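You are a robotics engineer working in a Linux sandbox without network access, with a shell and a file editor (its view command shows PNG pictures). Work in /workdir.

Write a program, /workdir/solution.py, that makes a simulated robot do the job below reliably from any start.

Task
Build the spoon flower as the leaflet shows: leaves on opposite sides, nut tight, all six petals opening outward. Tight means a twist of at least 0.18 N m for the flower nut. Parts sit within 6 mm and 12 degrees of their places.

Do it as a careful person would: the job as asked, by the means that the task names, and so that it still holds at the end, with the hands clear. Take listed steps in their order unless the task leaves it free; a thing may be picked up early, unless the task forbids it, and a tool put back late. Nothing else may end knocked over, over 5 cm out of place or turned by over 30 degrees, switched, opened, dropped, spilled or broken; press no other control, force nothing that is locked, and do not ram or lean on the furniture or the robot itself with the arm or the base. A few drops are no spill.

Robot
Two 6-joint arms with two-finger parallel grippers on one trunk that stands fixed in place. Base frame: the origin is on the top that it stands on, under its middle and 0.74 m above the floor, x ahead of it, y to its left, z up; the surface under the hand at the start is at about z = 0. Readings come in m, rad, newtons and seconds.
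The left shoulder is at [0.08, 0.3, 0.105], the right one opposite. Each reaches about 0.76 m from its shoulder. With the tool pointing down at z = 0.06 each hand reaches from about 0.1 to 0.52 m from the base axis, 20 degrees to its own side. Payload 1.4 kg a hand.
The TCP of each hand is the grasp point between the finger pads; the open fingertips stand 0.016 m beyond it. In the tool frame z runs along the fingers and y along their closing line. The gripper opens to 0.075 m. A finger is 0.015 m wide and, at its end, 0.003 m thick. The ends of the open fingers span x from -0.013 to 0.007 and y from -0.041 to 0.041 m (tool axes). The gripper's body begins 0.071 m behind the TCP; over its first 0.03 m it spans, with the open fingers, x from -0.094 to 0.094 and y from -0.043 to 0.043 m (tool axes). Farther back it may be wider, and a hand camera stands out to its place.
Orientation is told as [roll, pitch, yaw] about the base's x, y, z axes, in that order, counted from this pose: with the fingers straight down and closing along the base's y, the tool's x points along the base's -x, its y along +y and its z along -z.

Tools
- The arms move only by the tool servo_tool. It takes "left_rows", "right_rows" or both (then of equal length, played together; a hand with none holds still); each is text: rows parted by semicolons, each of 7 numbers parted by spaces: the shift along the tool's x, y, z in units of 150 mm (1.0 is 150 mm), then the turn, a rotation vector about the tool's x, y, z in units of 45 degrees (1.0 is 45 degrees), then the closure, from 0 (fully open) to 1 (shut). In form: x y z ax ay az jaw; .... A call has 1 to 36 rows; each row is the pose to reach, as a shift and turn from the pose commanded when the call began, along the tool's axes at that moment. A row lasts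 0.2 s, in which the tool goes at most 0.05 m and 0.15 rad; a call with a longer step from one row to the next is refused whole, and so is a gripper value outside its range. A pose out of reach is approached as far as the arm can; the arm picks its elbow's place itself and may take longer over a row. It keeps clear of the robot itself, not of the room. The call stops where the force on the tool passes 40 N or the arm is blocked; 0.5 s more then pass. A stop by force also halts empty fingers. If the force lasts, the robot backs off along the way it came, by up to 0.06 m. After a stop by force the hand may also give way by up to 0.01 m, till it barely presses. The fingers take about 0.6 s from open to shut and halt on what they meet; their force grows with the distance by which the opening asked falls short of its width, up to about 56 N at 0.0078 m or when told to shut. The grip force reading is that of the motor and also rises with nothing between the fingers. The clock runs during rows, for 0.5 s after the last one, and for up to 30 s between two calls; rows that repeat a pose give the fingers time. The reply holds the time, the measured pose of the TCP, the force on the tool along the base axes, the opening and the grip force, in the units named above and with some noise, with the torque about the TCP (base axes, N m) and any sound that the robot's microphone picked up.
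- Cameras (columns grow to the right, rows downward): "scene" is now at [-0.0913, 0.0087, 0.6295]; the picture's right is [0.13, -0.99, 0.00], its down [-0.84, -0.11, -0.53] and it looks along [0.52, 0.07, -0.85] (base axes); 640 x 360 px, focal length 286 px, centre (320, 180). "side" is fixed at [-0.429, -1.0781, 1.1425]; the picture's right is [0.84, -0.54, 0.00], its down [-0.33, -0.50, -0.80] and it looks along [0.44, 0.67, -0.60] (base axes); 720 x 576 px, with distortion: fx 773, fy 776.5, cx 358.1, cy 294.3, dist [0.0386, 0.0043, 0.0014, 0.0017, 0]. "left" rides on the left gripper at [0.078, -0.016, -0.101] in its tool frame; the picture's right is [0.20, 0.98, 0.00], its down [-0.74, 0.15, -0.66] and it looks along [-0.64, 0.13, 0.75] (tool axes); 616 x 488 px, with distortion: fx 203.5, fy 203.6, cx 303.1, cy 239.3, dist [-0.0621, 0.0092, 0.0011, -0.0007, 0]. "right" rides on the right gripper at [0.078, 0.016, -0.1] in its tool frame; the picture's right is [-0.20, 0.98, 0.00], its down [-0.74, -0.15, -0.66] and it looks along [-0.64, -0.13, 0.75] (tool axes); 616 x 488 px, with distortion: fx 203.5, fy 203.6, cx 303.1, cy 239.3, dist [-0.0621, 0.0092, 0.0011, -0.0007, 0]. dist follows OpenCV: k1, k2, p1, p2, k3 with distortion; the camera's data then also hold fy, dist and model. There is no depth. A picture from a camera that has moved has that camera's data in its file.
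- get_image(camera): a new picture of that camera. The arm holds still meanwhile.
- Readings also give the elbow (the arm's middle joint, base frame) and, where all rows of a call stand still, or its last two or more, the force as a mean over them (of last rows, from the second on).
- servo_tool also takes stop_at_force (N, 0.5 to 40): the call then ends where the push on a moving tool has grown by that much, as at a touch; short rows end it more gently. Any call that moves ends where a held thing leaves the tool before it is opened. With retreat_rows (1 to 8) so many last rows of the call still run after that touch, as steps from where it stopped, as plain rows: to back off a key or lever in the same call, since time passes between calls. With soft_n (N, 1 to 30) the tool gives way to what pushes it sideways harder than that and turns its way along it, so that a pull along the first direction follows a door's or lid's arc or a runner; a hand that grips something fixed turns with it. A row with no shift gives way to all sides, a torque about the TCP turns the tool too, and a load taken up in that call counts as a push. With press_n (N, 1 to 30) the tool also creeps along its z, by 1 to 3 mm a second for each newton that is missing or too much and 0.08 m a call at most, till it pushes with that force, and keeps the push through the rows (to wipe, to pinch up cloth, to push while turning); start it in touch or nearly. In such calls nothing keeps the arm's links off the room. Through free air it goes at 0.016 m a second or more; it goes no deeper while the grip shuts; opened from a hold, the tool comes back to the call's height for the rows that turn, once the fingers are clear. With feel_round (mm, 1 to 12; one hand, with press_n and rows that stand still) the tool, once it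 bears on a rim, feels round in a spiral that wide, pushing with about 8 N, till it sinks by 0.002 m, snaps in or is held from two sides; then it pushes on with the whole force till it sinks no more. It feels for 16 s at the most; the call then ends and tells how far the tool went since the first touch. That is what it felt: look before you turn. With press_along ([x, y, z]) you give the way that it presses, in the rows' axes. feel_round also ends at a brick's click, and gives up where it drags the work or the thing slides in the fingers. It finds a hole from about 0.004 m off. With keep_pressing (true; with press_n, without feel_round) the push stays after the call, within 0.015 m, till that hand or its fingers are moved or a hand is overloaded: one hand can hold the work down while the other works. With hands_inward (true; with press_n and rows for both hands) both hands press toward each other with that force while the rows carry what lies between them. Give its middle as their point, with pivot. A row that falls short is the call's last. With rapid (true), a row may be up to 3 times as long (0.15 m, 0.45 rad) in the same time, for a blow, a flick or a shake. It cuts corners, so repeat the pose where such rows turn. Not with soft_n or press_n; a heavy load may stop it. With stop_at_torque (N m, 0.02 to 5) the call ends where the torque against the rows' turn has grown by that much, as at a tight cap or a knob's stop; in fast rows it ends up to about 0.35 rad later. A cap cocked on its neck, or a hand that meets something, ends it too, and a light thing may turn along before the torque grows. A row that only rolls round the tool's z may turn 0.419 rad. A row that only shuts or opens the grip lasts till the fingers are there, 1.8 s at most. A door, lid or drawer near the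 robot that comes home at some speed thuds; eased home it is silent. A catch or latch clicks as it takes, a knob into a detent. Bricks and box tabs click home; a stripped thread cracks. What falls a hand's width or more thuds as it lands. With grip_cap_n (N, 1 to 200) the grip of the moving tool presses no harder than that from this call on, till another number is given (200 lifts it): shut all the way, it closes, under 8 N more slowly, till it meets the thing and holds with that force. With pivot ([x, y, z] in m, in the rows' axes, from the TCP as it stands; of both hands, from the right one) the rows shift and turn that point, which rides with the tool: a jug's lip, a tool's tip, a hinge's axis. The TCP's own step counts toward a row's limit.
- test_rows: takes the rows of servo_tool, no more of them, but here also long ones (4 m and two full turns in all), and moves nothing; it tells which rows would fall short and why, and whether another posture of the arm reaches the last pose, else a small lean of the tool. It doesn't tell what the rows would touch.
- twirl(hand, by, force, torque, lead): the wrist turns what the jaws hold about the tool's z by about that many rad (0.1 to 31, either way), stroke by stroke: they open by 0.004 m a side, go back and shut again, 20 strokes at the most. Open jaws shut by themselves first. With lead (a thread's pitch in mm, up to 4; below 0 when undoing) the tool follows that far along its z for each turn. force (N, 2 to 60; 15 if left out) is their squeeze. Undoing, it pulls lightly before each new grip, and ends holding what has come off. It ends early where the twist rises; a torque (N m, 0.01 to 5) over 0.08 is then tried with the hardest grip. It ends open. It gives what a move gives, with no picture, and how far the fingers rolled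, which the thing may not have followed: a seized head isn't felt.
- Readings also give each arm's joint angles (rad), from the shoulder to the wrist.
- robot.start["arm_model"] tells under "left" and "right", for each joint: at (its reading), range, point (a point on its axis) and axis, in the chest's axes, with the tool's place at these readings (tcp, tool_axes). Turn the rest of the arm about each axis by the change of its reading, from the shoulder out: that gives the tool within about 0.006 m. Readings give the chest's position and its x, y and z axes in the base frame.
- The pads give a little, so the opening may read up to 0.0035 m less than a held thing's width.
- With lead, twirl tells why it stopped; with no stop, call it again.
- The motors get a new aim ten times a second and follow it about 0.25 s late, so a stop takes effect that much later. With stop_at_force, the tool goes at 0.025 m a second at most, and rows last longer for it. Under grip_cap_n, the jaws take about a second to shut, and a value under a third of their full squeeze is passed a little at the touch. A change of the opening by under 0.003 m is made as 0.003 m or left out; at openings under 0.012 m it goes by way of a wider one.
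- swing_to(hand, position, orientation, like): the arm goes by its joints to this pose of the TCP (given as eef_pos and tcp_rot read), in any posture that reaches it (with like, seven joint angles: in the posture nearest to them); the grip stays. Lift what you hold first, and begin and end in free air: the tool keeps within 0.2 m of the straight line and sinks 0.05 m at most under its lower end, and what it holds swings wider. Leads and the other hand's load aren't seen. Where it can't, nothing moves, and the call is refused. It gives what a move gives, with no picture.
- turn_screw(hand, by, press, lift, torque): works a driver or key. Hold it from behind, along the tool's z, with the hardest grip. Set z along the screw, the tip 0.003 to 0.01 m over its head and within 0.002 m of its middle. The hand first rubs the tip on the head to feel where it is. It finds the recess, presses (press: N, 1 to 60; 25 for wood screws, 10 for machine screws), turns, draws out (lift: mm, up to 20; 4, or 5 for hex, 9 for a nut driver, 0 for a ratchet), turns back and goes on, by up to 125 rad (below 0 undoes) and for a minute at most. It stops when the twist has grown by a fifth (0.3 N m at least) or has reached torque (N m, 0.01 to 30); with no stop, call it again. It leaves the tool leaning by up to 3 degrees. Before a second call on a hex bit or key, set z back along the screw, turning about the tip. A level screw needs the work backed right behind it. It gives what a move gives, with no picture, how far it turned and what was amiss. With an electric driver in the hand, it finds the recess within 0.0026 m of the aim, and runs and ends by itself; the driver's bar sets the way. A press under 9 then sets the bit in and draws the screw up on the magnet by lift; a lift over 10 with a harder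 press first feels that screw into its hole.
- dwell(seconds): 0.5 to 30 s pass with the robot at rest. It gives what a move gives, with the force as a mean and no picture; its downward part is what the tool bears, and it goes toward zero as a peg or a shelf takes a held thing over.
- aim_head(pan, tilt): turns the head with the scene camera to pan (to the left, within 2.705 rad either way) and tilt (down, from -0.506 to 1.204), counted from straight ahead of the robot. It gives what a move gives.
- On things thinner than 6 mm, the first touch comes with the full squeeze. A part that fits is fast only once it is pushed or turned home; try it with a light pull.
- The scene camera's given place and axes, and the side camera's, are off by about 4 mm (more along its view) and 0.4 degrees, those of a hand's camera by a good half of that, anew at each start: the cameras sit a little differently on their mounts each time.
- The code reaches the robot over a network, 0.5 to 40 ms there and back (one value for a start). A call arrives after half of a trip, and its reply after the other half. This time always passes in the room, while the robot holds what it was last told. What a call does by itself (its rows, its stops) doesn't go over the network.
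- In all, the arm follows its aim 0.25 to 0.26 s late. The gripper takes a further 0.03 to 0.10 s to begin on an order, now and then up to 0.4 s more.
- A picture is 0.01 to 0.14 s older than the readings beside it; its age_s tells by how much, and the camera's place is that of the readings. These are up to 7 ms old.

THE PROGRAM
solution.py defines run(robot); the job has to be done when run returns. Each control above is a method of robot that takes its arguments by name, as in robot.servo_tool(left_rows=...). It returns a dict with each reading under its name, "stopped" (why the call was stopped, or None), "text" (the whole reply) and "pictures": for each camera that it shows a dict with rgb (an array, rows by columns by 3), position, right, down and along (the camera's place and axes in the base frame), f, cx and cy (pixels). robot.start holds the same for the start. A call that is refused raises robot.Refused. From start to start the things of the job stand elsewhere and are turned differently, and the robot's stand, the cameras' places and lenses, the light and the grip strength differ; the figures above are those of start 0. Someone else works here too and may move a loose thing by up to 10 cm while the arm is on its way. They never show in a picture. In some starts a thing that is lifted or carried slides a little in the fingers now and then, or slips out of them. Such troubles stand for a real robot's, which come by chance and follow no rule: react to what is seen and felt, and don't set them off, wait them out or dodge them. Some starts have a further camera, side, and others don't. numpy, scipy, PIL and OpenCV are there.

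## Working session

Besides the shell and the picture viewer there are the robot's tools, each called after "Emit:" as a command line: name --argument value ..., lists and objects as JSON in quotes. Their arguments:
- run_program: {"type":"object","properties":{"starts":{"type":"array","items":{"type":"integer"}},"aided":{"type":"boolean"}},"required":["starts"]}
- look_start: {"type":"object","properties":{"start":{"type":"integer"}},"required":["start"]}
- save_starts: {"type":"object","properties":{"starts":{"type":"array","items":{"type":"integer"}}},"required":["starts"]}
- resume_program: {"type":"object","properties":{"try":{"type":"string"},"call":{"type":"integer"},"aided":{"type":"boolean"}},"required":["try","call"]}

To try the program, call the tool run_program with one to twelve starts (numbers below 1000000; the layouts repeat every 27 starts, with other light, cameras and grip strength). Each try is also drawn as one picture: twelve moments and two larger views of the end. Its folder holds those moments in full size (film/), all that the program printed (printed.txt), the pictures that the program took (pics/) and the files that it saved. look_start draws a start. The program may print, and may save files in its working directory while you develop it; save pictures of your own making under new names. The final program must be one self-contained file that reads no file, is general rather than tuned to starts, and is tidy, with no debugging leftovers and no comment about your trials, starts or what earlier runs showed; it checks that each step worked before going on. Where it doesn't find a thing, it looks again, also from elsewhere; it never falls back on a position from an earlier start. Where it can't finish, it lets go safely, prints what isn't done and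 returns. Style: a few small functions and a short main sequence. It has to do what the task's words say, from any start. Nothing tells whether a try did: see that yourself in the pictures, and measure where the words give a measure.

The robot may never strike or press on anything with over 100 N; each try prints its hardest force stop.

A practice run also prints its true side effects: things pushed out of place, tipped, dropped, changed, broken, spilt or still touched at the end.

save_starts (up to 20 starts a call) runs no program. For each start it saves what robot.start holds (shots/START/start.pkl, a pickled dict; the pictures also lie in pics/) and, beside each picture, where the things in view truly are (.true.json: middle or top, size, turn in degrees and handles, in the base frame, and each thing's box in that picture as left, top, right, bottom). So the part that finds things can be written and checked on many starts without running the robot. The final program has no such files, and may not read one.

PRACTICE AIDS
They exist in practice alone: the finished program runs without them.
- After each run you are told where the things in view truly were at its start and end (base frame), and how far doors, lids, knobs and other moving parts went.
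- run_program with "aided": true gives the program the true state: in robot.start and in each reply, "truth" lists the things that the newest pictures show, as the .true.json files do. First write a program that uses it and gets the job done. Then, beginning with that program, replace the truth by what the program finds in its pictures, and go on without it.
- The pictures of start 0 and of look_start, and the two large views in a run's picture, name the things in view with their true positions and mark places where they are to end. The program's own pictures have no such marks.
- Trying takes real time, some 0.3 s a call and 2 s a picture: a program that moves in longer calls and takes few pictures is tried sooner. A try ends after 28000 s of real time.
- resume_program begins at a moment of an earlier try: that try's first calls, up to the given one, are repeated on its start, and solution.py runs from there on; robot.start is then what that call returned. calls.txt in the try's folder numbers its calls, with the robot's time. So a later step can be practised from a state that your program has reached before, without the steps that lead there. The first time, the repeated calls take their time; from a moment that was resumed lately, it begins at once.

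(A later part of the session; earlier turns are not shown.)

```bash
cd /workdir; wc -l src/*; cat dev2.py x1.py x2.py
```

```text
  145 src/a_base.py
   95 src/b_camera.py
  137 src/c_shapes.py
  165 src/d_fit.py
  123 src/e_arm.py
  122 src/f_room.py
  115 src/g_world.py
  133 src/h_grasp.py
  159 src/i_find.py
  243 src/j_survey.py
  198 src/k_pick.py
  285 src/l_mount.py
   53 src/m_main.py
 1973 total
"""dev harness, appended to the program for aided runs"""
import sys,pickle,os,time,traceback; sys.path.insert(0,'/workdir')
np.set_printoptions(precision=2,suppress=True,linewidth=200)
NAME={'stem sleeve':'sleeve','spoon leaf':'leaf','petal holder':'holder','centre disc':'disc','flower nut':'nut','spoon petal':'petal','flower stand':'stand','stem parts board':'stem board','petal board':'petal board'}
REC=[];TRUTH={};T0=time.time();LOG=open('log.txt','w',buffering=1); NCALL=[0]; WORLD=[]; LAST={}; U6=np.array([MM]*3+[DEG]*3); FITS=[]
def log(*a): print(f'{time.time()-T0:5.0f} c{NCALL[0]} v{len(REC)}',*a,file=LOG)
LIMIT=4200
class Stop(BaseException): pass
class Spy:
    def __init__(s,r): s.r=r
    def __getattr__(s,k):
        f=getattr(s.r,k)
        if not callable(f) or k=='Refused': return f
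        def g(**a):
            NCALL[0]+=1
            if time.time()-T0>LIMIT: raise Stop()
            r=f(**a); LAST[k]=r
            if k=='get_image':
                s.truth=r.get('truth',[])
                for t in s.truth: TRUTH[t['name'],tuple(t['centre'])]=dict(t,n=len(REC))
            elif r.get('stopped') or any('out of reach' in key for key in r):
                log('STOP',k,r.get('stopped'),{key:r[key] for key in r if 'reach' in key or 'force' in key or 'torque' in key},[x.q/DEG for x in WORLD[0].arms] if WORLD else '')
                pickle.dump((a,{key:r[key] for key in r if key!='pictures'},[x.command for x in WORLD[0].arms] if WORLD else None),open(f'stop{NCALL[0]}.pkl','wb'))
            return r
        return g
_init=View.__init__
def _hook(s,p,a,b):
    _init(s,p,a,b); s.n=len(REC); REC.append(1)
    pickle.dump((dict(p,rgb=cv2.imencode('.png',p['rgb'])[1]),a and (a.side,a.play.copy(),a.gap),b,a and a.errors,WORLD and state(WORLD[0],False)),open(f'view{s.n}.pkl','wb'))
View.__init__=_hook
_winit=World.__init__
def _whook(s,robot): _winit(s,Spy(robot)); WORLD[:]=[s]
World.__init__=_whook
def safe(f,*a,**k):
    try: f and f(*a,**k)
    except Exception as e: log('hook error',repr(e),traceback.extract_tb(e.__traceback__)[-1].lineno)
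def around(name,before=None,after=None):
    g=globals()[name]
    def h(*a,**k):
        t=time.time(); safe(before,*a,**k)
        try: r=g(*a,**k)
        except Failed as e:
            if not hasattr(e,'told'): e.told=1; log('FAILED in',name,e,[f.name for f in traceback.extract_tb(e.__traceback__)][1:],fits(),np.array(LAST.get('lag',[])))
            raise
        safe(after,r,time.time()-t,*a,**k); return r
    globals()[name]=h
def after(name,f): around(name,None,f)
def state(w,full=True): return dict(errors=[a.errors for a in w.arms],end=w.end,clutter=w.clutter if full else None,parts=[(p.kind,p.T,p.score,p.arm and p.arm.side,p.hold,p.width) for p in w.parts],built=dict(w.built),tight=w.tight,truth=list(TRUTH.values()) if full else getattr(w.robot,'truth',None) if 'truth' in w.robot.__dict__ else None,views=len(REC),q=[a.q for a in w.arms],gap=[a.gap for a in w.arms],play=[a.play for a in w.arms],jaw=[a.jaw for a in w.arms],bias=[a.bias for a in w.arms],call=NCALL[0])
def dump(name): pickle.dump(state(WORLD[0]),open(f'{name}.pkl','wb'))
def restore(robot,file,AT=0):
    S=pickle.load(open(file,'rb')); w=World(robot); w.end=S['end']; w.limits[1,1]=w.end+0.045; w.clutter=S['clutter']; w.tight=S['tight']; w.parts=[]
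    for a,e,j,b,p in zip(w.arms,S['errors'],S['jaw'],S['bias'],S['play']): a.errors,a.jaw,a.bias,a.play=e,j,b,p
    for k,T,s,side,hold,width in S['parts']:
        p=Part(k,T,s); p.arm,p.hold,p.width=side and getattr(w,side),hold,width; w.parts.append(p)
    w.stand=w.parts[0]
    for k,T in S['built'].items(): w.record(k,w.stand.T@T)
    NCALL[0]+=AT or S['call']; return w
def tr(kind,p):
    T=[t for t in TRUTH.values() if NAME.get(t['name'])==kind]; new=[t for t in T if t['n']>=len(REC)-1 and norm(p-t['centre'])<0.03]
    return min(new or T,key=lambda t:norm(p-t['centre']),default=dict(centre=[0,0,0],yaw=0,tilt=0))
def offset(w): return (apply(w.stand.T,[0,0,0.0945])[0]-tr('stand',w.stand.T[:3,3])['centre'])
def versus(kind,T):
    m=apply(T,SHAPES[kind].points); m=apply(T,SHAPES[kind].middle)[0]; t=tr(kind,m)
    return f"true-seen {(t['centre']-m+offset(WORLD[0]))/MM} yaw {t['yaw']}/{heading(T[:3,0])/DEG:.0f} tilt {t['tilt']}/{np.arccos(T[2,2].clip(-1,1))/DEG:.1f}"
def report(w):
    off=np.mean([(p.middle-tr(p.kind,p.middle)['centre'])*[1,1,0] for p in w.parts[:3]],0); out=[]
    for p in w.parts[3:]:
        t=tr(p.kind,p.middle); out.append(f"{p.kind[:2]}{p.score*100:.0f}/{norm(p.middle-off-t['centre'])/MM:.0f}/{np.arccos(p.T[2,2].clip(-1,1))/DEG-t['tilt']:.0f}")
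    return f"stand {w.stand.T[:3,3]/MM} yaw {heading(w.stand.T[:3,0])/DEG:.0f} "+' '.join(out)
def fits(n=8):
    s=' '.join(f'{x*100:.0f}' for x in FITS[-n:]); FITS.clear(); return '['+s+']'
def tilt(T): return round(float(np.arccos(-T[2,2].clip(-1,1))/DEG))
after('fit',lambda r,*a,**k:FITS.append(r[1].mean()))
after('look_closer',lambda r,t,w,p,*a:log('   closer',' '.join(f'{v.n}{v.arm.side[0]}{norm(v.eye-p):.2f}' for v in r),round(t)))
after('find_fixtures',lambda r,t,*a:log('   fixtures',round(t)))
after('find_parts',lambda r,t,w,v,k,*a:log('   found',k,np.array([p.score for p in w.loose(k)]),round(t)))
after('survey',lambda r,t,w:(log('SURVEY',report(w),round(t)),dump(f'survey{len(w.built)}')))
around('mount',lambda w,s:(dump(f'mount{s}'),log('MOUNT',s,STEPS[s][0])),lambda r,t,*a:log('  mounted',round(t)))
around('tighten',lambda w:(dump('tighten'),log('TIGHTEN')),lambda r,t,*a:log('  tight',round(t)))
around('take',lambda w,a,p,c:log('  take',a.side,p.kind,p.middle/MM,'tilt',tilt(p.T@c.poses[0]),'rel',tilt(c.poses[0]),'merit',round(c.best/MM,1)))
def _before_close(w,a,p,pose,width): FITS.clear(); LAST['T']=p.T
around('close_on',_before_close,lambda r,t,w,a,p,pose,width:log('   closed',fits(),'gap',round(a.gap/MM,1),'moved',untwist(inv(LAST['T'])@a.pose@p.hold)/U6,'miss',(p.hold@pose)[:3,3]/MM))
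around('put',lambda w,a,place:log('  put',a.side,place[:3,3]/MM))
around('hand_over',lambda *a:(dump(f'over{len(WORLD[0].built)}'),log('  hand over')))
after('meeting',lambda r,t,*a:log('   meeting',r[0][:3,3]/MM,'rel',tilt(r[1]),round(t)))
after('better_place',lambda r,t,*a:log('  better place',r[0].side,round(t)))
around('enter',lambda w,p,seat:(dump(f'enter{len(w.built)}'),LAST.update(seat=seat),log('  enter',w.left.q/DEG)))
def _before_measure(w,p,posts): FITS.clear(); LAST['hold']=p.hold
around('measure',_before_measure,lambda T,t,w,p,posts:log('   measure',fits(),'off',untwist(inv(rim_of(w,p.kind,LAST['seat']))@T)/U6,'hold',(untwist(inv(PAD)@p.hold@inv(LAST['hold'])@PAD)/U6).round(1),versus(p.kind,T)))
around('lower',lambda *a:LAST.pop('lag',0),lambda r,t,w,p,seat:log('  lowered',untwist(inv(seat)@w.left.pose@p.hold)/U6,np.array(LAST.pop('lag',[]))))
around('confirm',lambda *a:FITS.clear(),lambda r,t,w,s,seat:log('  confirm',s,r,fits(),untwist(inv(seat)@w.stand.T@w.built[s])/U6 if r else '',versus(STEPS[s][0],seat)))
around('inspect',lambda w,p:(FITS.clear(),LAST.update(hold=p.hold)),lambda r,t,w,p:log('  inspect',fits(9),'hold',(untwist(inv(PAD)@p.hold@inv(LAST['hold'])@PAD)/U6).round(1),versus(p.kind,w.left.pose@p.hold),round(t)))
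def _put_after(r,t,w,a,place): pass
for _n in 'put_away','free_hands','review','fetch': around(_n)
_glide,_press=Arm.glide,Arm.press
def _ghook(s,start,end,*a,**k):
    _glide(s,start,end,*a,**k)
    if sys._getframe(1).f_code.co_name in('lower',): LAST.setdefault('lag',[]).append(round((s.pose-end)[2,3]/MM,1))
def _phook(s,T,point,force):
    _press(s,T,point,force); log('     press',force,((s.pose-T)[:3,3]/MM).round(1))
Arm.glide,Arm.press=_ghook,_phook
def add_missing(w,kind,file):
    """dev: add parts that the survey missed from the truth"""
    S=pickle.load(open(file,'rb')); st=[t for t in S['truth'] if t['name']=='flower stand'][0]; off=(w.stand.T[:3,3]-st['centre'])*[1,1,0]+[0,0,1.5*MM]; known=[apply(T,SHAPES[k].middle)[0] for k,T,*_ in S['parts'] if k==kind]
    for t in S['truth']:
        if NAME.get(t['name'])==kind and all(norm(k-t['centre'])>0.015 for k in known):
            known.append(np.array(t['centre'])); w.parts.append(Part(kind,shift(*(t['centre']+off))@turn('z',t['yaw']*DEG)@turn('y',t['tilt']*DEG)@shift(*-SHAPES[kind].middle))); log('added',t['centre'])
            w.clutter=w.clutter[cKDTree(apply(w.parts[-1].T,SHAPES[kind].skin)[:,:2]).query(w.clutter[:,:2])[0]>0.015]
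_send=Arm.send
def _shook(s,path,**k):
    _send(s,path,**k)
    if sys._getframe(1).f_code.co_name=='firm_stroke': LAST.setdefault('j6',[]).append(f"{abs(path[-1][5]-s.q[5])/DEG:.1f}/{s.reply[s.side+'_wrist_torque'][2]*100:.0f}")
Arm.send=_shook
after('firm_stroke',lambda r,t,a,p,f:log('   firm',f,round(r,3),' '.join(LAST.pop('j6',[]))))
def _exam(r,t,votes,kind,place,earlier=(),rounds=1):
    if rounds>1: log('     near',kind,round(r.score,2),'err',round(norm(r.middle-tr(kind,r.middle)['centre'])/MM))
after('examine',_exam)
after('tour',lambda r,t,*a:log('   tour',len(r),round(t)))
around('bring')
TROUBLES=[]
_survey=survey
def survey(world):
    _survey(world); kinds=[STEPS[s][0] for s in world.to_do()]
    for kind in set(kinds):
        if len(world.loose(kind))<kinds.count(kind): log('MISSING',kind,kinds.count(kind)-len(world.loose(kind)))
_free=free_hands
def free_hands(world):
    TROUBLES.append(1)
    if len(TROUBLES)>4: raise Stop()
    _free(world)
_run=run
def run(robot):
    try: _run(robot)
    except Stop: print('dev stop')
    except Exception: log(traceback.format_exc()); print('CRASH')
    dump('end'); log('END',sorted(WORLD[0].built),WORLD[0].tight,'cpu',round(time.process_time()),'MB',__import__('resource').getrusage(0).ru_maxrss//1024)
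LIMIT=1100
def run(robot):
    try:
        world=World(robot); wake(world); survey(world); kinds=[s[0] for s in STEPS]
        for kind in set(kinds):
            if len(world.loose(kind))<kinds.count(kind): log('MISSING',kind,kinds.count(kind)-len(world.loose(kind)))
    except Stop: print('dev stop')
    except Exception: log(traceback.format_exc()); print('CRASH')
    log('END','cpu',round(time.process_time()),'MB',__import__('resource').getrusage(0).ru_maxrss//1024)
```

```bash
cd /workdir; cat src/a_base.py src/b_camera.py src/c_shapes.py
```

```text
"""Builds the spoon flower of the leaflet."""
import contextlib
import copy
import functools
import itertools
import operator

import cv2
import numpy as np
from scipy import ndimage
from scipy.linalg import block_diag
from scipy.spatial import ConvexHull, cKDTree
from scipy.spatial.transform import Rotation

MM, DEG = 0.001, np.pi / 180
RNG = np.random.default_rng(0)


class Failed(Exception):
    """A step did not work."""


class Blocked(Failed):
    """There is no free way."""


# ---------------------------------------------------------------- poses: 4 x 4 matrices or stacks of them

def shift(x=0.0, y=0.0, z=0.0):
    xyz = np.stack(np.broadcast_arrays(x, y, z), -1)
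    T = np.tile(np.eye(4), xyz.shape[:-1] + (1, 1))
    T[..., :3, 3] = xyz
    return T


def turn(axis, angle):
    i, j = {"x": (1, 2), "y": (2, 0), "z": (0, 1)}[axis]
    T = np.tile(np.eye(4), np.shape(angle) + (1, 1))
    T[..., i, i] = T[..., j, j] = np.cos(angle)
    T[..., j, i], T[..., i, j] = np.sin(angle), -np.sin(angle)
    return T


def twist(v):
    """The pose with shift v[:3] and rotation vector v[3:]."""
    T = shift(*v[:3])
    T[:3, :3] = Rotation.from_rotvec(v[3:]).as_matrix()
    return T


def untwist(T):
    return np.r_[T[:3, 3], Rotation.from_matrix(T[:3, :3]).as_rotvec()]


def adjoint(T):
    """The matrix that turns small twists in that frame into twists in the base frame."""
    R = T[:3, :3]
    return np.block([[R, np.cross(T[:3, 3], R.T).T], [np.zeros((3, 3)), R]])


def apply(T, points):
    return np.atleast_2d(points) @ np.swapaxes(T[..., :3, :3], -1, -2) + T[..., None, :3, 3]


def unit(v):
    return v / (np.linalg.norm(v, axis=-1, keepdims=True) + 1e-12)


def wrap(angle, period=2 * np.pi):
    return (angle + period / 2) % period - period / 2


def heading(v):
    return np.arctan2(v[..., 1], v[..., 0])


inv, norm, first = np.linalg.inv, np.linalg.norm, operator.itemgetter(0)
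DOWN = turn("y", np.pi)


def pointing(yaw, tilt):
    """A hand with level closing line whose fingers lean from straight down toward yaw."""
    return turn("z", yaw) @ turn("y", -np.asarray(tilt)) @ DOWN


# ---------------------------------------------------------------- kinematics

SHOULDER = {"left": np.array([0.06, 0.3, 0.105]), "right": np.array([0.06, -0.3, 0.105])}
LINKS = [shift(x=0.02), shift(z=0.264), shift(-0.06, 0, 0.245), shift(z=0.074), shift(), shift(0.044, 0, 0.1662)]
AXES = "zyyyxz"
LOW = np.array([-2.5, -1.535, 0.55, -1.535, -1.42, -2.059])
HIGH = np.array([2.5, 2.059, 3.054, 1.535, 1.42, 2.059])
LINK_WEIGHED, LINK_MASSES = np.array([1, 2, 4, 5]), np.array([1.4, 1, 0.8, 0.8])
LINK_CENTRES = np.array([(0, 0, 0.13, 1), (-0.03, 0, 0.12, 1), (0, 0, 0, 1), (0.015, 0, 0.08, 1)])


def frames(side, q):
    """The frames of the six joints and of the tool."""
    T, out = shift(*SHOULDER[side]), []
    for j in range(6):
        out.append(T @ turn(AXES[j], q[..., j]))
        T = out[-1] @ LINKS[j]
    return out + [T]


def forward(side, q):
    return frames(side, q)[-1]


def backward(side, T):
    """Joint angles for tool poses; out of reach they lie outside the limits."""
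    wrist = (T @ inv(LINKS[5]))[..., :3, 3] - SHOULDER[side]
    base = heading(wrist)
    M = turn("z", -base) @ T
    pitch = wrap(np.arctan2(M[..., 0, 2], M[..., 2, 2]) - 2) + 2
    r = np.hypot(wrist[..., 0], wrist[..., 1]) - 0.02 - 0.074 * np.sin(pitch)
    z = wrist[..., 2] - 0.074 * np.cos(pitch)
    upper, fore = 0.264, np.hypot(0.245, 0.06)
    bend = np.arccos(np.clip((r * r + z * z - upper ** 2 - fore ** 2) / (2 * upper * fore), -1, 1))
    lean = np.arctan2(r, z) - np.arctan2(fore * np.sin(bend), upper + fore * np.cos(bend))
    elbow = bend + np.arctan2(0.06, 0.245)
    return np.stack([base, lean, elbow, pitch - lean - elbow, -np.arcsin(np.clip(M[..., 1, 2], -1, 1)),
                     np.arctan2(M[..., 1, 0], M[..., 1, 1])], -1)


def slack(q):
    """How far the joints are from their limits, and the wrist from the first joint's axis."""
    lean, fore, pitch = np.moveaxis(np.cumsum(q[..., 1:4], -1), -1, 0)
    radius = 0.02 + 0.264 * np.sin(lean) + 0.245 * np.sin(fore) - 0.06 * np.cos(fore) + 0.074 * np.sin(pitch)
    return np.minimum(np.minimum(q - LOW, HIGH - q).min(-1), 5 * (radius - 0.06))


def jacobian(side, q):
    """The twist of the hand for each joint."""
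    return np.array([adjoint(F)[:, 3 + "xyz".index(axis)] for F, axis in zip(frames(side, q), AXES)]).T


def sag(side, q):
    """The pattern in which the joints give under the arm's weight."""
    F = np.stack(frames(side, q)[:6], -3)
    lever = (F[..., None, LINK_WEIGHED, :2, :] @ LINK_CENTRES[..., None])[..., 0] - F[..., None, :2, 3]
    moment = (lever * (LINK_MASSES * (np.arange(6)[:, None] <= LINK_WEIGHED))[..., None]).sum(-2)
    axis = np.stack([F[..., j, :2, "xyz".index(AXES[j])] for j in range(6)], -2)
    torque = 9.81 * (axis[..., 1] * moment[..., 0] - axis[..., 0] * moment[..., 1])
    return torque * np.array([0, 0.05, 0.1, 0.25, 0.7, 0]) * DEG
# ---------------------------------------------------------------- cameras

MOUNT = {"left": twist([0.07816, -0.01608, -0.10106, -0.59919, -0.48825, 1.30391]),
         "right": twist([0.07807, 0.01617, -0.10019, -0.51501, -0.63256, 1.68987])}
# An arm's errors: six joint zeros, six plays, the sag, six figures each for its own seat and its camera's.
ERROR_MEAN = np.r_[np.zeros(6), np.array([0.1, 0.03, 0.04, 0.08, 0.2, 0.25]) * DEG, 1.1, 0, 0, 0, 0, -0.8 * DEG, np.zeros(7)]
ERROR_SPREAD = np.r_[np.array([0.2, 1, 1.2, 2.5, 1.6, 2.2, 0.06, 0.03, 0.04, 0.06, 0.15, 0.2]) * DEG, 0.4,
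                     [20 * MM] * 3, [0.4 * DEG] * 3, [2 * MM] * 3, [0.25 * DEG] * 3]
JOINT_NOISE = np.array([0.06, 0.04, 0.05, 0.08, 0.12, 0.15]) * DEG
FINE = 128                                          # steps into which a smoothed picture cuts each grey level
HOME = np.array([0, 0.431, 1.328, 1.384, 0, 0])     # in this posture the hand's place is read nearly right


def joint_errors(side, q, play):
    """The matrix that turns an arm's errors into true minus read joint angles."""
    return np.c_[np.eye(6), -np.diag(play), sag(side, q), np.zeros((6, 12))]


def hand_motion(side, q, play):
    """The matrix that turns small changes of an arm's errors into the twist of its hand."""
    seat = np.c_[np.zeros((6, 13)), adjoint(shift(*SHOULDER[side])), np.zeros((6, 6))]
    return jacobian(side, q) @ joint_errors(side, q, play) + seat


def error_weight(side):
    """The inverse covariance of an arm's errors."""
    at_home = (adjoint(shift(*-forward(side, HOME)[:3, 3])) @ hand_motion(side, HOME, np.zeros(6)))[:3] / (3 * MM)
    return np.diag(ERROR_SPREAD ** -2) + at_home.T @ at_home


class View:
    """A picture and the pose of its camera."""

    def __init__(self, picture, arm, robot_balls):
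        self.arm, self.size = arm, picture["rgb"].shape[1::-1]
        self.smooth = cv2.GaussianBlur((picture["rgb"].astype(np.uint16) + 12) * FINE, (0, 0), 0.7)
        self.f = np.array([picture["f"], picture.get("fy", picture["f"])])
        self.centre = np.array([picture["cx"], picture["cy"]])
        self.dist = np.array(picture.get("dist", np.zeros(5)), float)
        self.T = shift(*picture["position"])
        self.T[:3, :3] = Rotation.from_matrix(np.c_[picture["right"], picture["down"], picture["along"]]).as_matrix()
        if arm:
            self.q = backward(arm.side, self.T @ inv(MOUNT[arm.side]))
            self.play, self.gap, self.noise = arm.play, arm.gap, np.zeros(6)
            self.place()
        self.open = self.past_robot(robot_balls)

    def past_robot(self, balls):
        """The mask of the pixels in which the robot is not in the way."""
        rows, columns = np.mgrid[2:self.size[1]:4, 2:self.size[0]:4]
        reach = balls[:, :3] - self.eye
        ahead = self.rays(np.c_[columns.ravel(), rows.ravel()]) @ reach.T
        free = (ahead < np.sqrt(np.maximum((reach ** 2).sum(1) - balls[:, 3] ** 2, 0))).all(1)
        mask = cv2.resize(free.reshape(rows.shape).astype(np.uint8), self.size)
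        for solid in hand_solids(self.gap) if self.arm else []:
            cv2.fillConvexPoly(mask, cv2.convexHull(self.project(apply(self.hand, solid.points)).astype(np.int32)), 0)
        return cv2.erode(mask, np.ones((7, 7)), borderValue=0)

    def place(self):
        errors = joint_errors(self.arm.side, self.q, self.play) @ self.arm.errors
        self.hand = self.arm.base @ forward(self.arm.side, self.q + errors + self.noise)
        self.T = self.hand @ self.arm.mount()

    def motion(self):
        """How the camera moves with its arm's errors and with the noise of its own joint angles."""
        return np.c_[hand_motion(self.arm.side, self.q, self.play)[:, :-6], adjoint(self.T), jacobian(self.arm.side, self.q)]

    @property
    def eye(self):
        return self.T[:3, 3]

    def project(self, points):
        """Pixels of points; those behind the camera land outside the picture."""
        P = (points - self.eye) @ self.T[:3, :3]
        z = np.maximum(P[..., 2], 1e-4)
        x, y = np.clip(P[..., 0] / z, -2.5, 2.5), np.clip(P[..., 1] / z, -2.5, 2.5)
        k1, k2, p1, p2, k3 = self.dist
        r = x * x + y * y
        return np.stack([x * k + 2 * p1 * x * y + p2 * (r + 2 * x * x),
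                         y * k + 2 * p2 * x * y + p1 * (r + 2 * y * y)], -1) * self.f + self.centre

    def flat(self, pixels):
        """Pixels as undistorted points at unit depth."""
        points = ((pixels - self.centre) / self.f).reshape(-1, 1, 2)
        return cv2.undistortPointsIter(points, np.eye(3), self.dist, None, None, (3, 30, 1e-9))[:, 0]

    def rays(self, pixels):
        return unit(np.c_[self.flat(pixels), np.ones(len(pixels))]) @ self.T[:3, :3].T

    def inside(self, pixels, border=3):
        return ((pixels > border) & (pixels < np.array(self.size) - 1 - border)).all(-1)

    def shows(self, pixels):
        return sample(self.open, pixels) > 0
# ---------------------------------------------------------------- shapes, in millimetres

def thin(points, pitch):
    return points[np.unique(np.round(points / pitch), axis=0, return_index=True)[1]]


class Solid:
    """A convex body with points along its edges."""

    def __init__(self, points, pitch=2.0):
        self.points = np.asarray(points, float) * MM
        hull = ConvexHull(self.points)
        self.planes = np.unique(hull.equations.round(7), axis=0)
        rows = []
        for a, (corners, neighbours) in enumerate(zip(hull.simplices, hull.neighbors)):
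            for k, b in enumerate(neighbours):
                if a < b and hull.equations[a, :3] @ hull.equations[b, :3] < 0.99999:
                    p, q = self.points[np.delete(corners, k)]
                    if np.cross(*hull.equations[[a, b], :3]) @ (q - p) < 0:
                        p, q = q, p
                    n = max(1, round(norm(q - p) / (pitch * MM)))
                    rows += [(p + (q - p) * (i + 0.5) / n, unit(q - p), *hull.equations[[a, b], :3]) for i in range(n)]
        self.edges = np.array(rows)

    def skin(self, pitch=2.5 * MM):
        """Points all over the surface."""
        points = []
        for corners in self.points[ConvexHull(self.points).simplices]:
            n = int(norm(corners - np.roll(corners, 1, 0), axis=1).max() / pitch) + 1
            points.append(np.array([(i, j, n - i - j) for i in range(n + 1) for j in range(n + 1 - i)]) / n @ corners)
        return thin(np.vstack(points), pitch)

    def placed(self, T):
        solid = copy.copy(self)
        solid.points, solid.planes = apply(T, self.points), self.planes @ inv(T)
        return solid

    def hides(self, eye, points, margin):
        """Which of the points lie behind this body, grown by the margin."""
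        height = self.planes[:, :3] @ eye + self.planes[:, 3] - margin
        rate = (points - eye) @ self.planes[:, :3].T
        with np.errstate(divide="ignore", invalid="ignore"):
            t = -height / rate
        return np.where(rate < 0, t, 0).max(1) < np.where(rate >= 0, t, 1).min(1).clip(max=1)


def box(x, y, z):
    return np.array(list(itertools.product(x, y, z)), float)


def ring(radius, z, n=24, phase=0.0):
    angle = phase + np.arange(n) * 2 * np.pi / n
    return np.c_[radius * np.cos(angle), radius * np.sin(angle), np.full(n, z)]


def drum(radius, low, high, n=24, phase=0.0):
    return np.r_[ring(radius, low, n, phase), ring(radius, high, n, phase)]


FINGER = np.array([(6.5, 0, 16), (-8.5, 0, 16), (6.5, 3, 16), (-8.5, 3, 16), (6.5, 0, -70), (6.5, 23, -70),
                   (-85, 0, -70), (-85, 23, -70)], float)
PALM = Solid(box((-105, 5), (-45, 45), (-110, -68)), 20)
WRIST = Solid(drum(31, -200, -105, 12) - [44, 0, 0], 20)


@functools.lru_cache(64)
def hand_solids(gap):
    finger = FINGER + [0, gap / 2 / MM, 0]
    return [Solid(finger, 20), Solid(finger * [1, -1, 1], 20), PALM, WRIST]


class Shape:
    """A thing: convex solids and the rims of the holes in their tops."""

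    def __init__(self, solids, rims=()):
        self.solids = [Solid(points) for points in solids]
        self.points = np.vstack([s.points for s in self.solids])
        lids = [Solid(np.r_[rim, rim - [0, 0, 10]], 1.5).edges for rim in rims]
        self.middle = (self.points.min(0) + self.points.max(0)) / 2
        self.skin = np.vstack([s.skin() for s in self.solids])
        self.edges = np.vstack([s.edges for s in self.solids] + [e[(abs(e[:, 1, 2]) < 0.5) & (e[:, 0, 2] > e[:, 0, 2].mean())]
                                                                 for e in lids])

    def joined(self, other, T):
        """The same with another shape on it in that pose."""
        both = copy.copy(self)
        edges = other.edges @ T[:3, :3].T + np.outer([1, 0, 0, 0], T[:3, 3])
        both.solids, both.edges = self.solids + [solid.placed(T) for solid in other.solids], np.r_[self.edges, edges]
        both.points, both.skin = np.r_[self.points, apply(T, other.points)], np.r_[self.skin, apply(T, other.skin)]
        return both

    def near(self, point, radius):
        """The same with only the edges around that point."""
        piece = copy.copy(self)
        piece.edges = self.edges[norm(self.edges[:, 0] - point, axis=1) < radius]
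        return piece


def bar(p, q, width, thickness):
    """A bar between two points (x, z)."""
    across = unit(np.array([q[1] - p[1], 0, p[0] - q[0]])) * thickness / 2
    return [np.array([x, y, z]) + side * across for x, z in (p, q) for y in (-width / 2, width / 2) for side in (-1, 1)]


def bowl(frame, length, width, egg):
    """A spoon's bowl with its rim in the frame's x-y plane."""
    x, y, _ = ring(1, 0, 36).T
    rim = np.c_[x * length / 2, y * width / 2 * (1 - egg * x), 0 * x]
    return apply(frame, np.vstack([rim * k - [0, 0, 8.3 * (1 - k ** 2.2)] for k in (1, 0.85, 0.6, 0.25)]) * MM) / MM


def hexagon(radius, low, high):
    """A six-sided prism with a flat toward x."""
    return drum(radius, low, high, 6, np.pi / 6)


def six(points):
    return list(apply(turn("z", np.arange(6) * np.pi / 3), points))


BOWLS = {"leaf": shift(0.0593, 0, 0.0293) @ turn("y", -32 * DEG), "petal": shift(0.0238, 0, 0.0539) @ turn("y", -50.7 * DEG)}
PEGS = (-110, -55), (-110, 0), (-110, 55), (-50, 55), (20, 55), (100, -45), (100, 40)
SHAPES = {
    "stand": Shape([np.r_[drum(55, 0, 16, 48), ring(52, 20, 48)], hexagon(4.65, 20, 169), np.r_[drum(3.9, 169, 188), ring(3, 189)]]),
    "petal board": Shape([box((-135, 135), (-75, 75), (1.5, 9))]
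                         + [box((x - 3, x + 3), (y - 5, y + 5), (10, 22.5)) for x in (-105, -15, 75) for y in (-40, 40)]),
    "stem board": Shape([box((-140, 140), (-85, 85), (1.5, 9))] + [box((x - 12, x + 12), (23, 31), (10, 19.5)) for x in (-50, 20)]
                        + [drum(3.5, 10, 22, 12) + [x, y, 0] for x, y in PEGS]),
    "sleeve": Shape([drum(8, 0, 36)], [ring(5.2, 36)]),
    "leaf": Shape([hexagon(10.4, 0, 12), bar((9, 3.8), (33.5, 12.8), 6, 2), bowl(BOWLS["leaf"], 63.5, 35.7, 0.16)],
                  [ring(4.8, 12, 6, np.pi / 6)]),
    "holder": Shape([drum(26.8, 0, 4.4, 36), hexagon(12.5, 4, 18)] + six(box((17.8, 24.2), (-5.3, 5.3), (4.3, 18.3))),
                    [ring(4.8, 18, 6, np.pi / 6)]),
    "disc": Shape([drum(15, 0, 8, 36)], [ring(4.5, 8)]),
    "nut": Shape([drum(7.8, 0, 13), np.r_[drum(12.5, 14, 25), drum(11.5, 13, 26)]], [ring(4, 26)]),
    "petal": Shape([box((-1, 1), (-3.2, 3.2), (0, 24.8)), bar((0, 24.8), (7.3, 32.8), 6.2, 1.8), bowl(BOWLS["petal"], 57.7, 36.7, 0.14)]),
}
```

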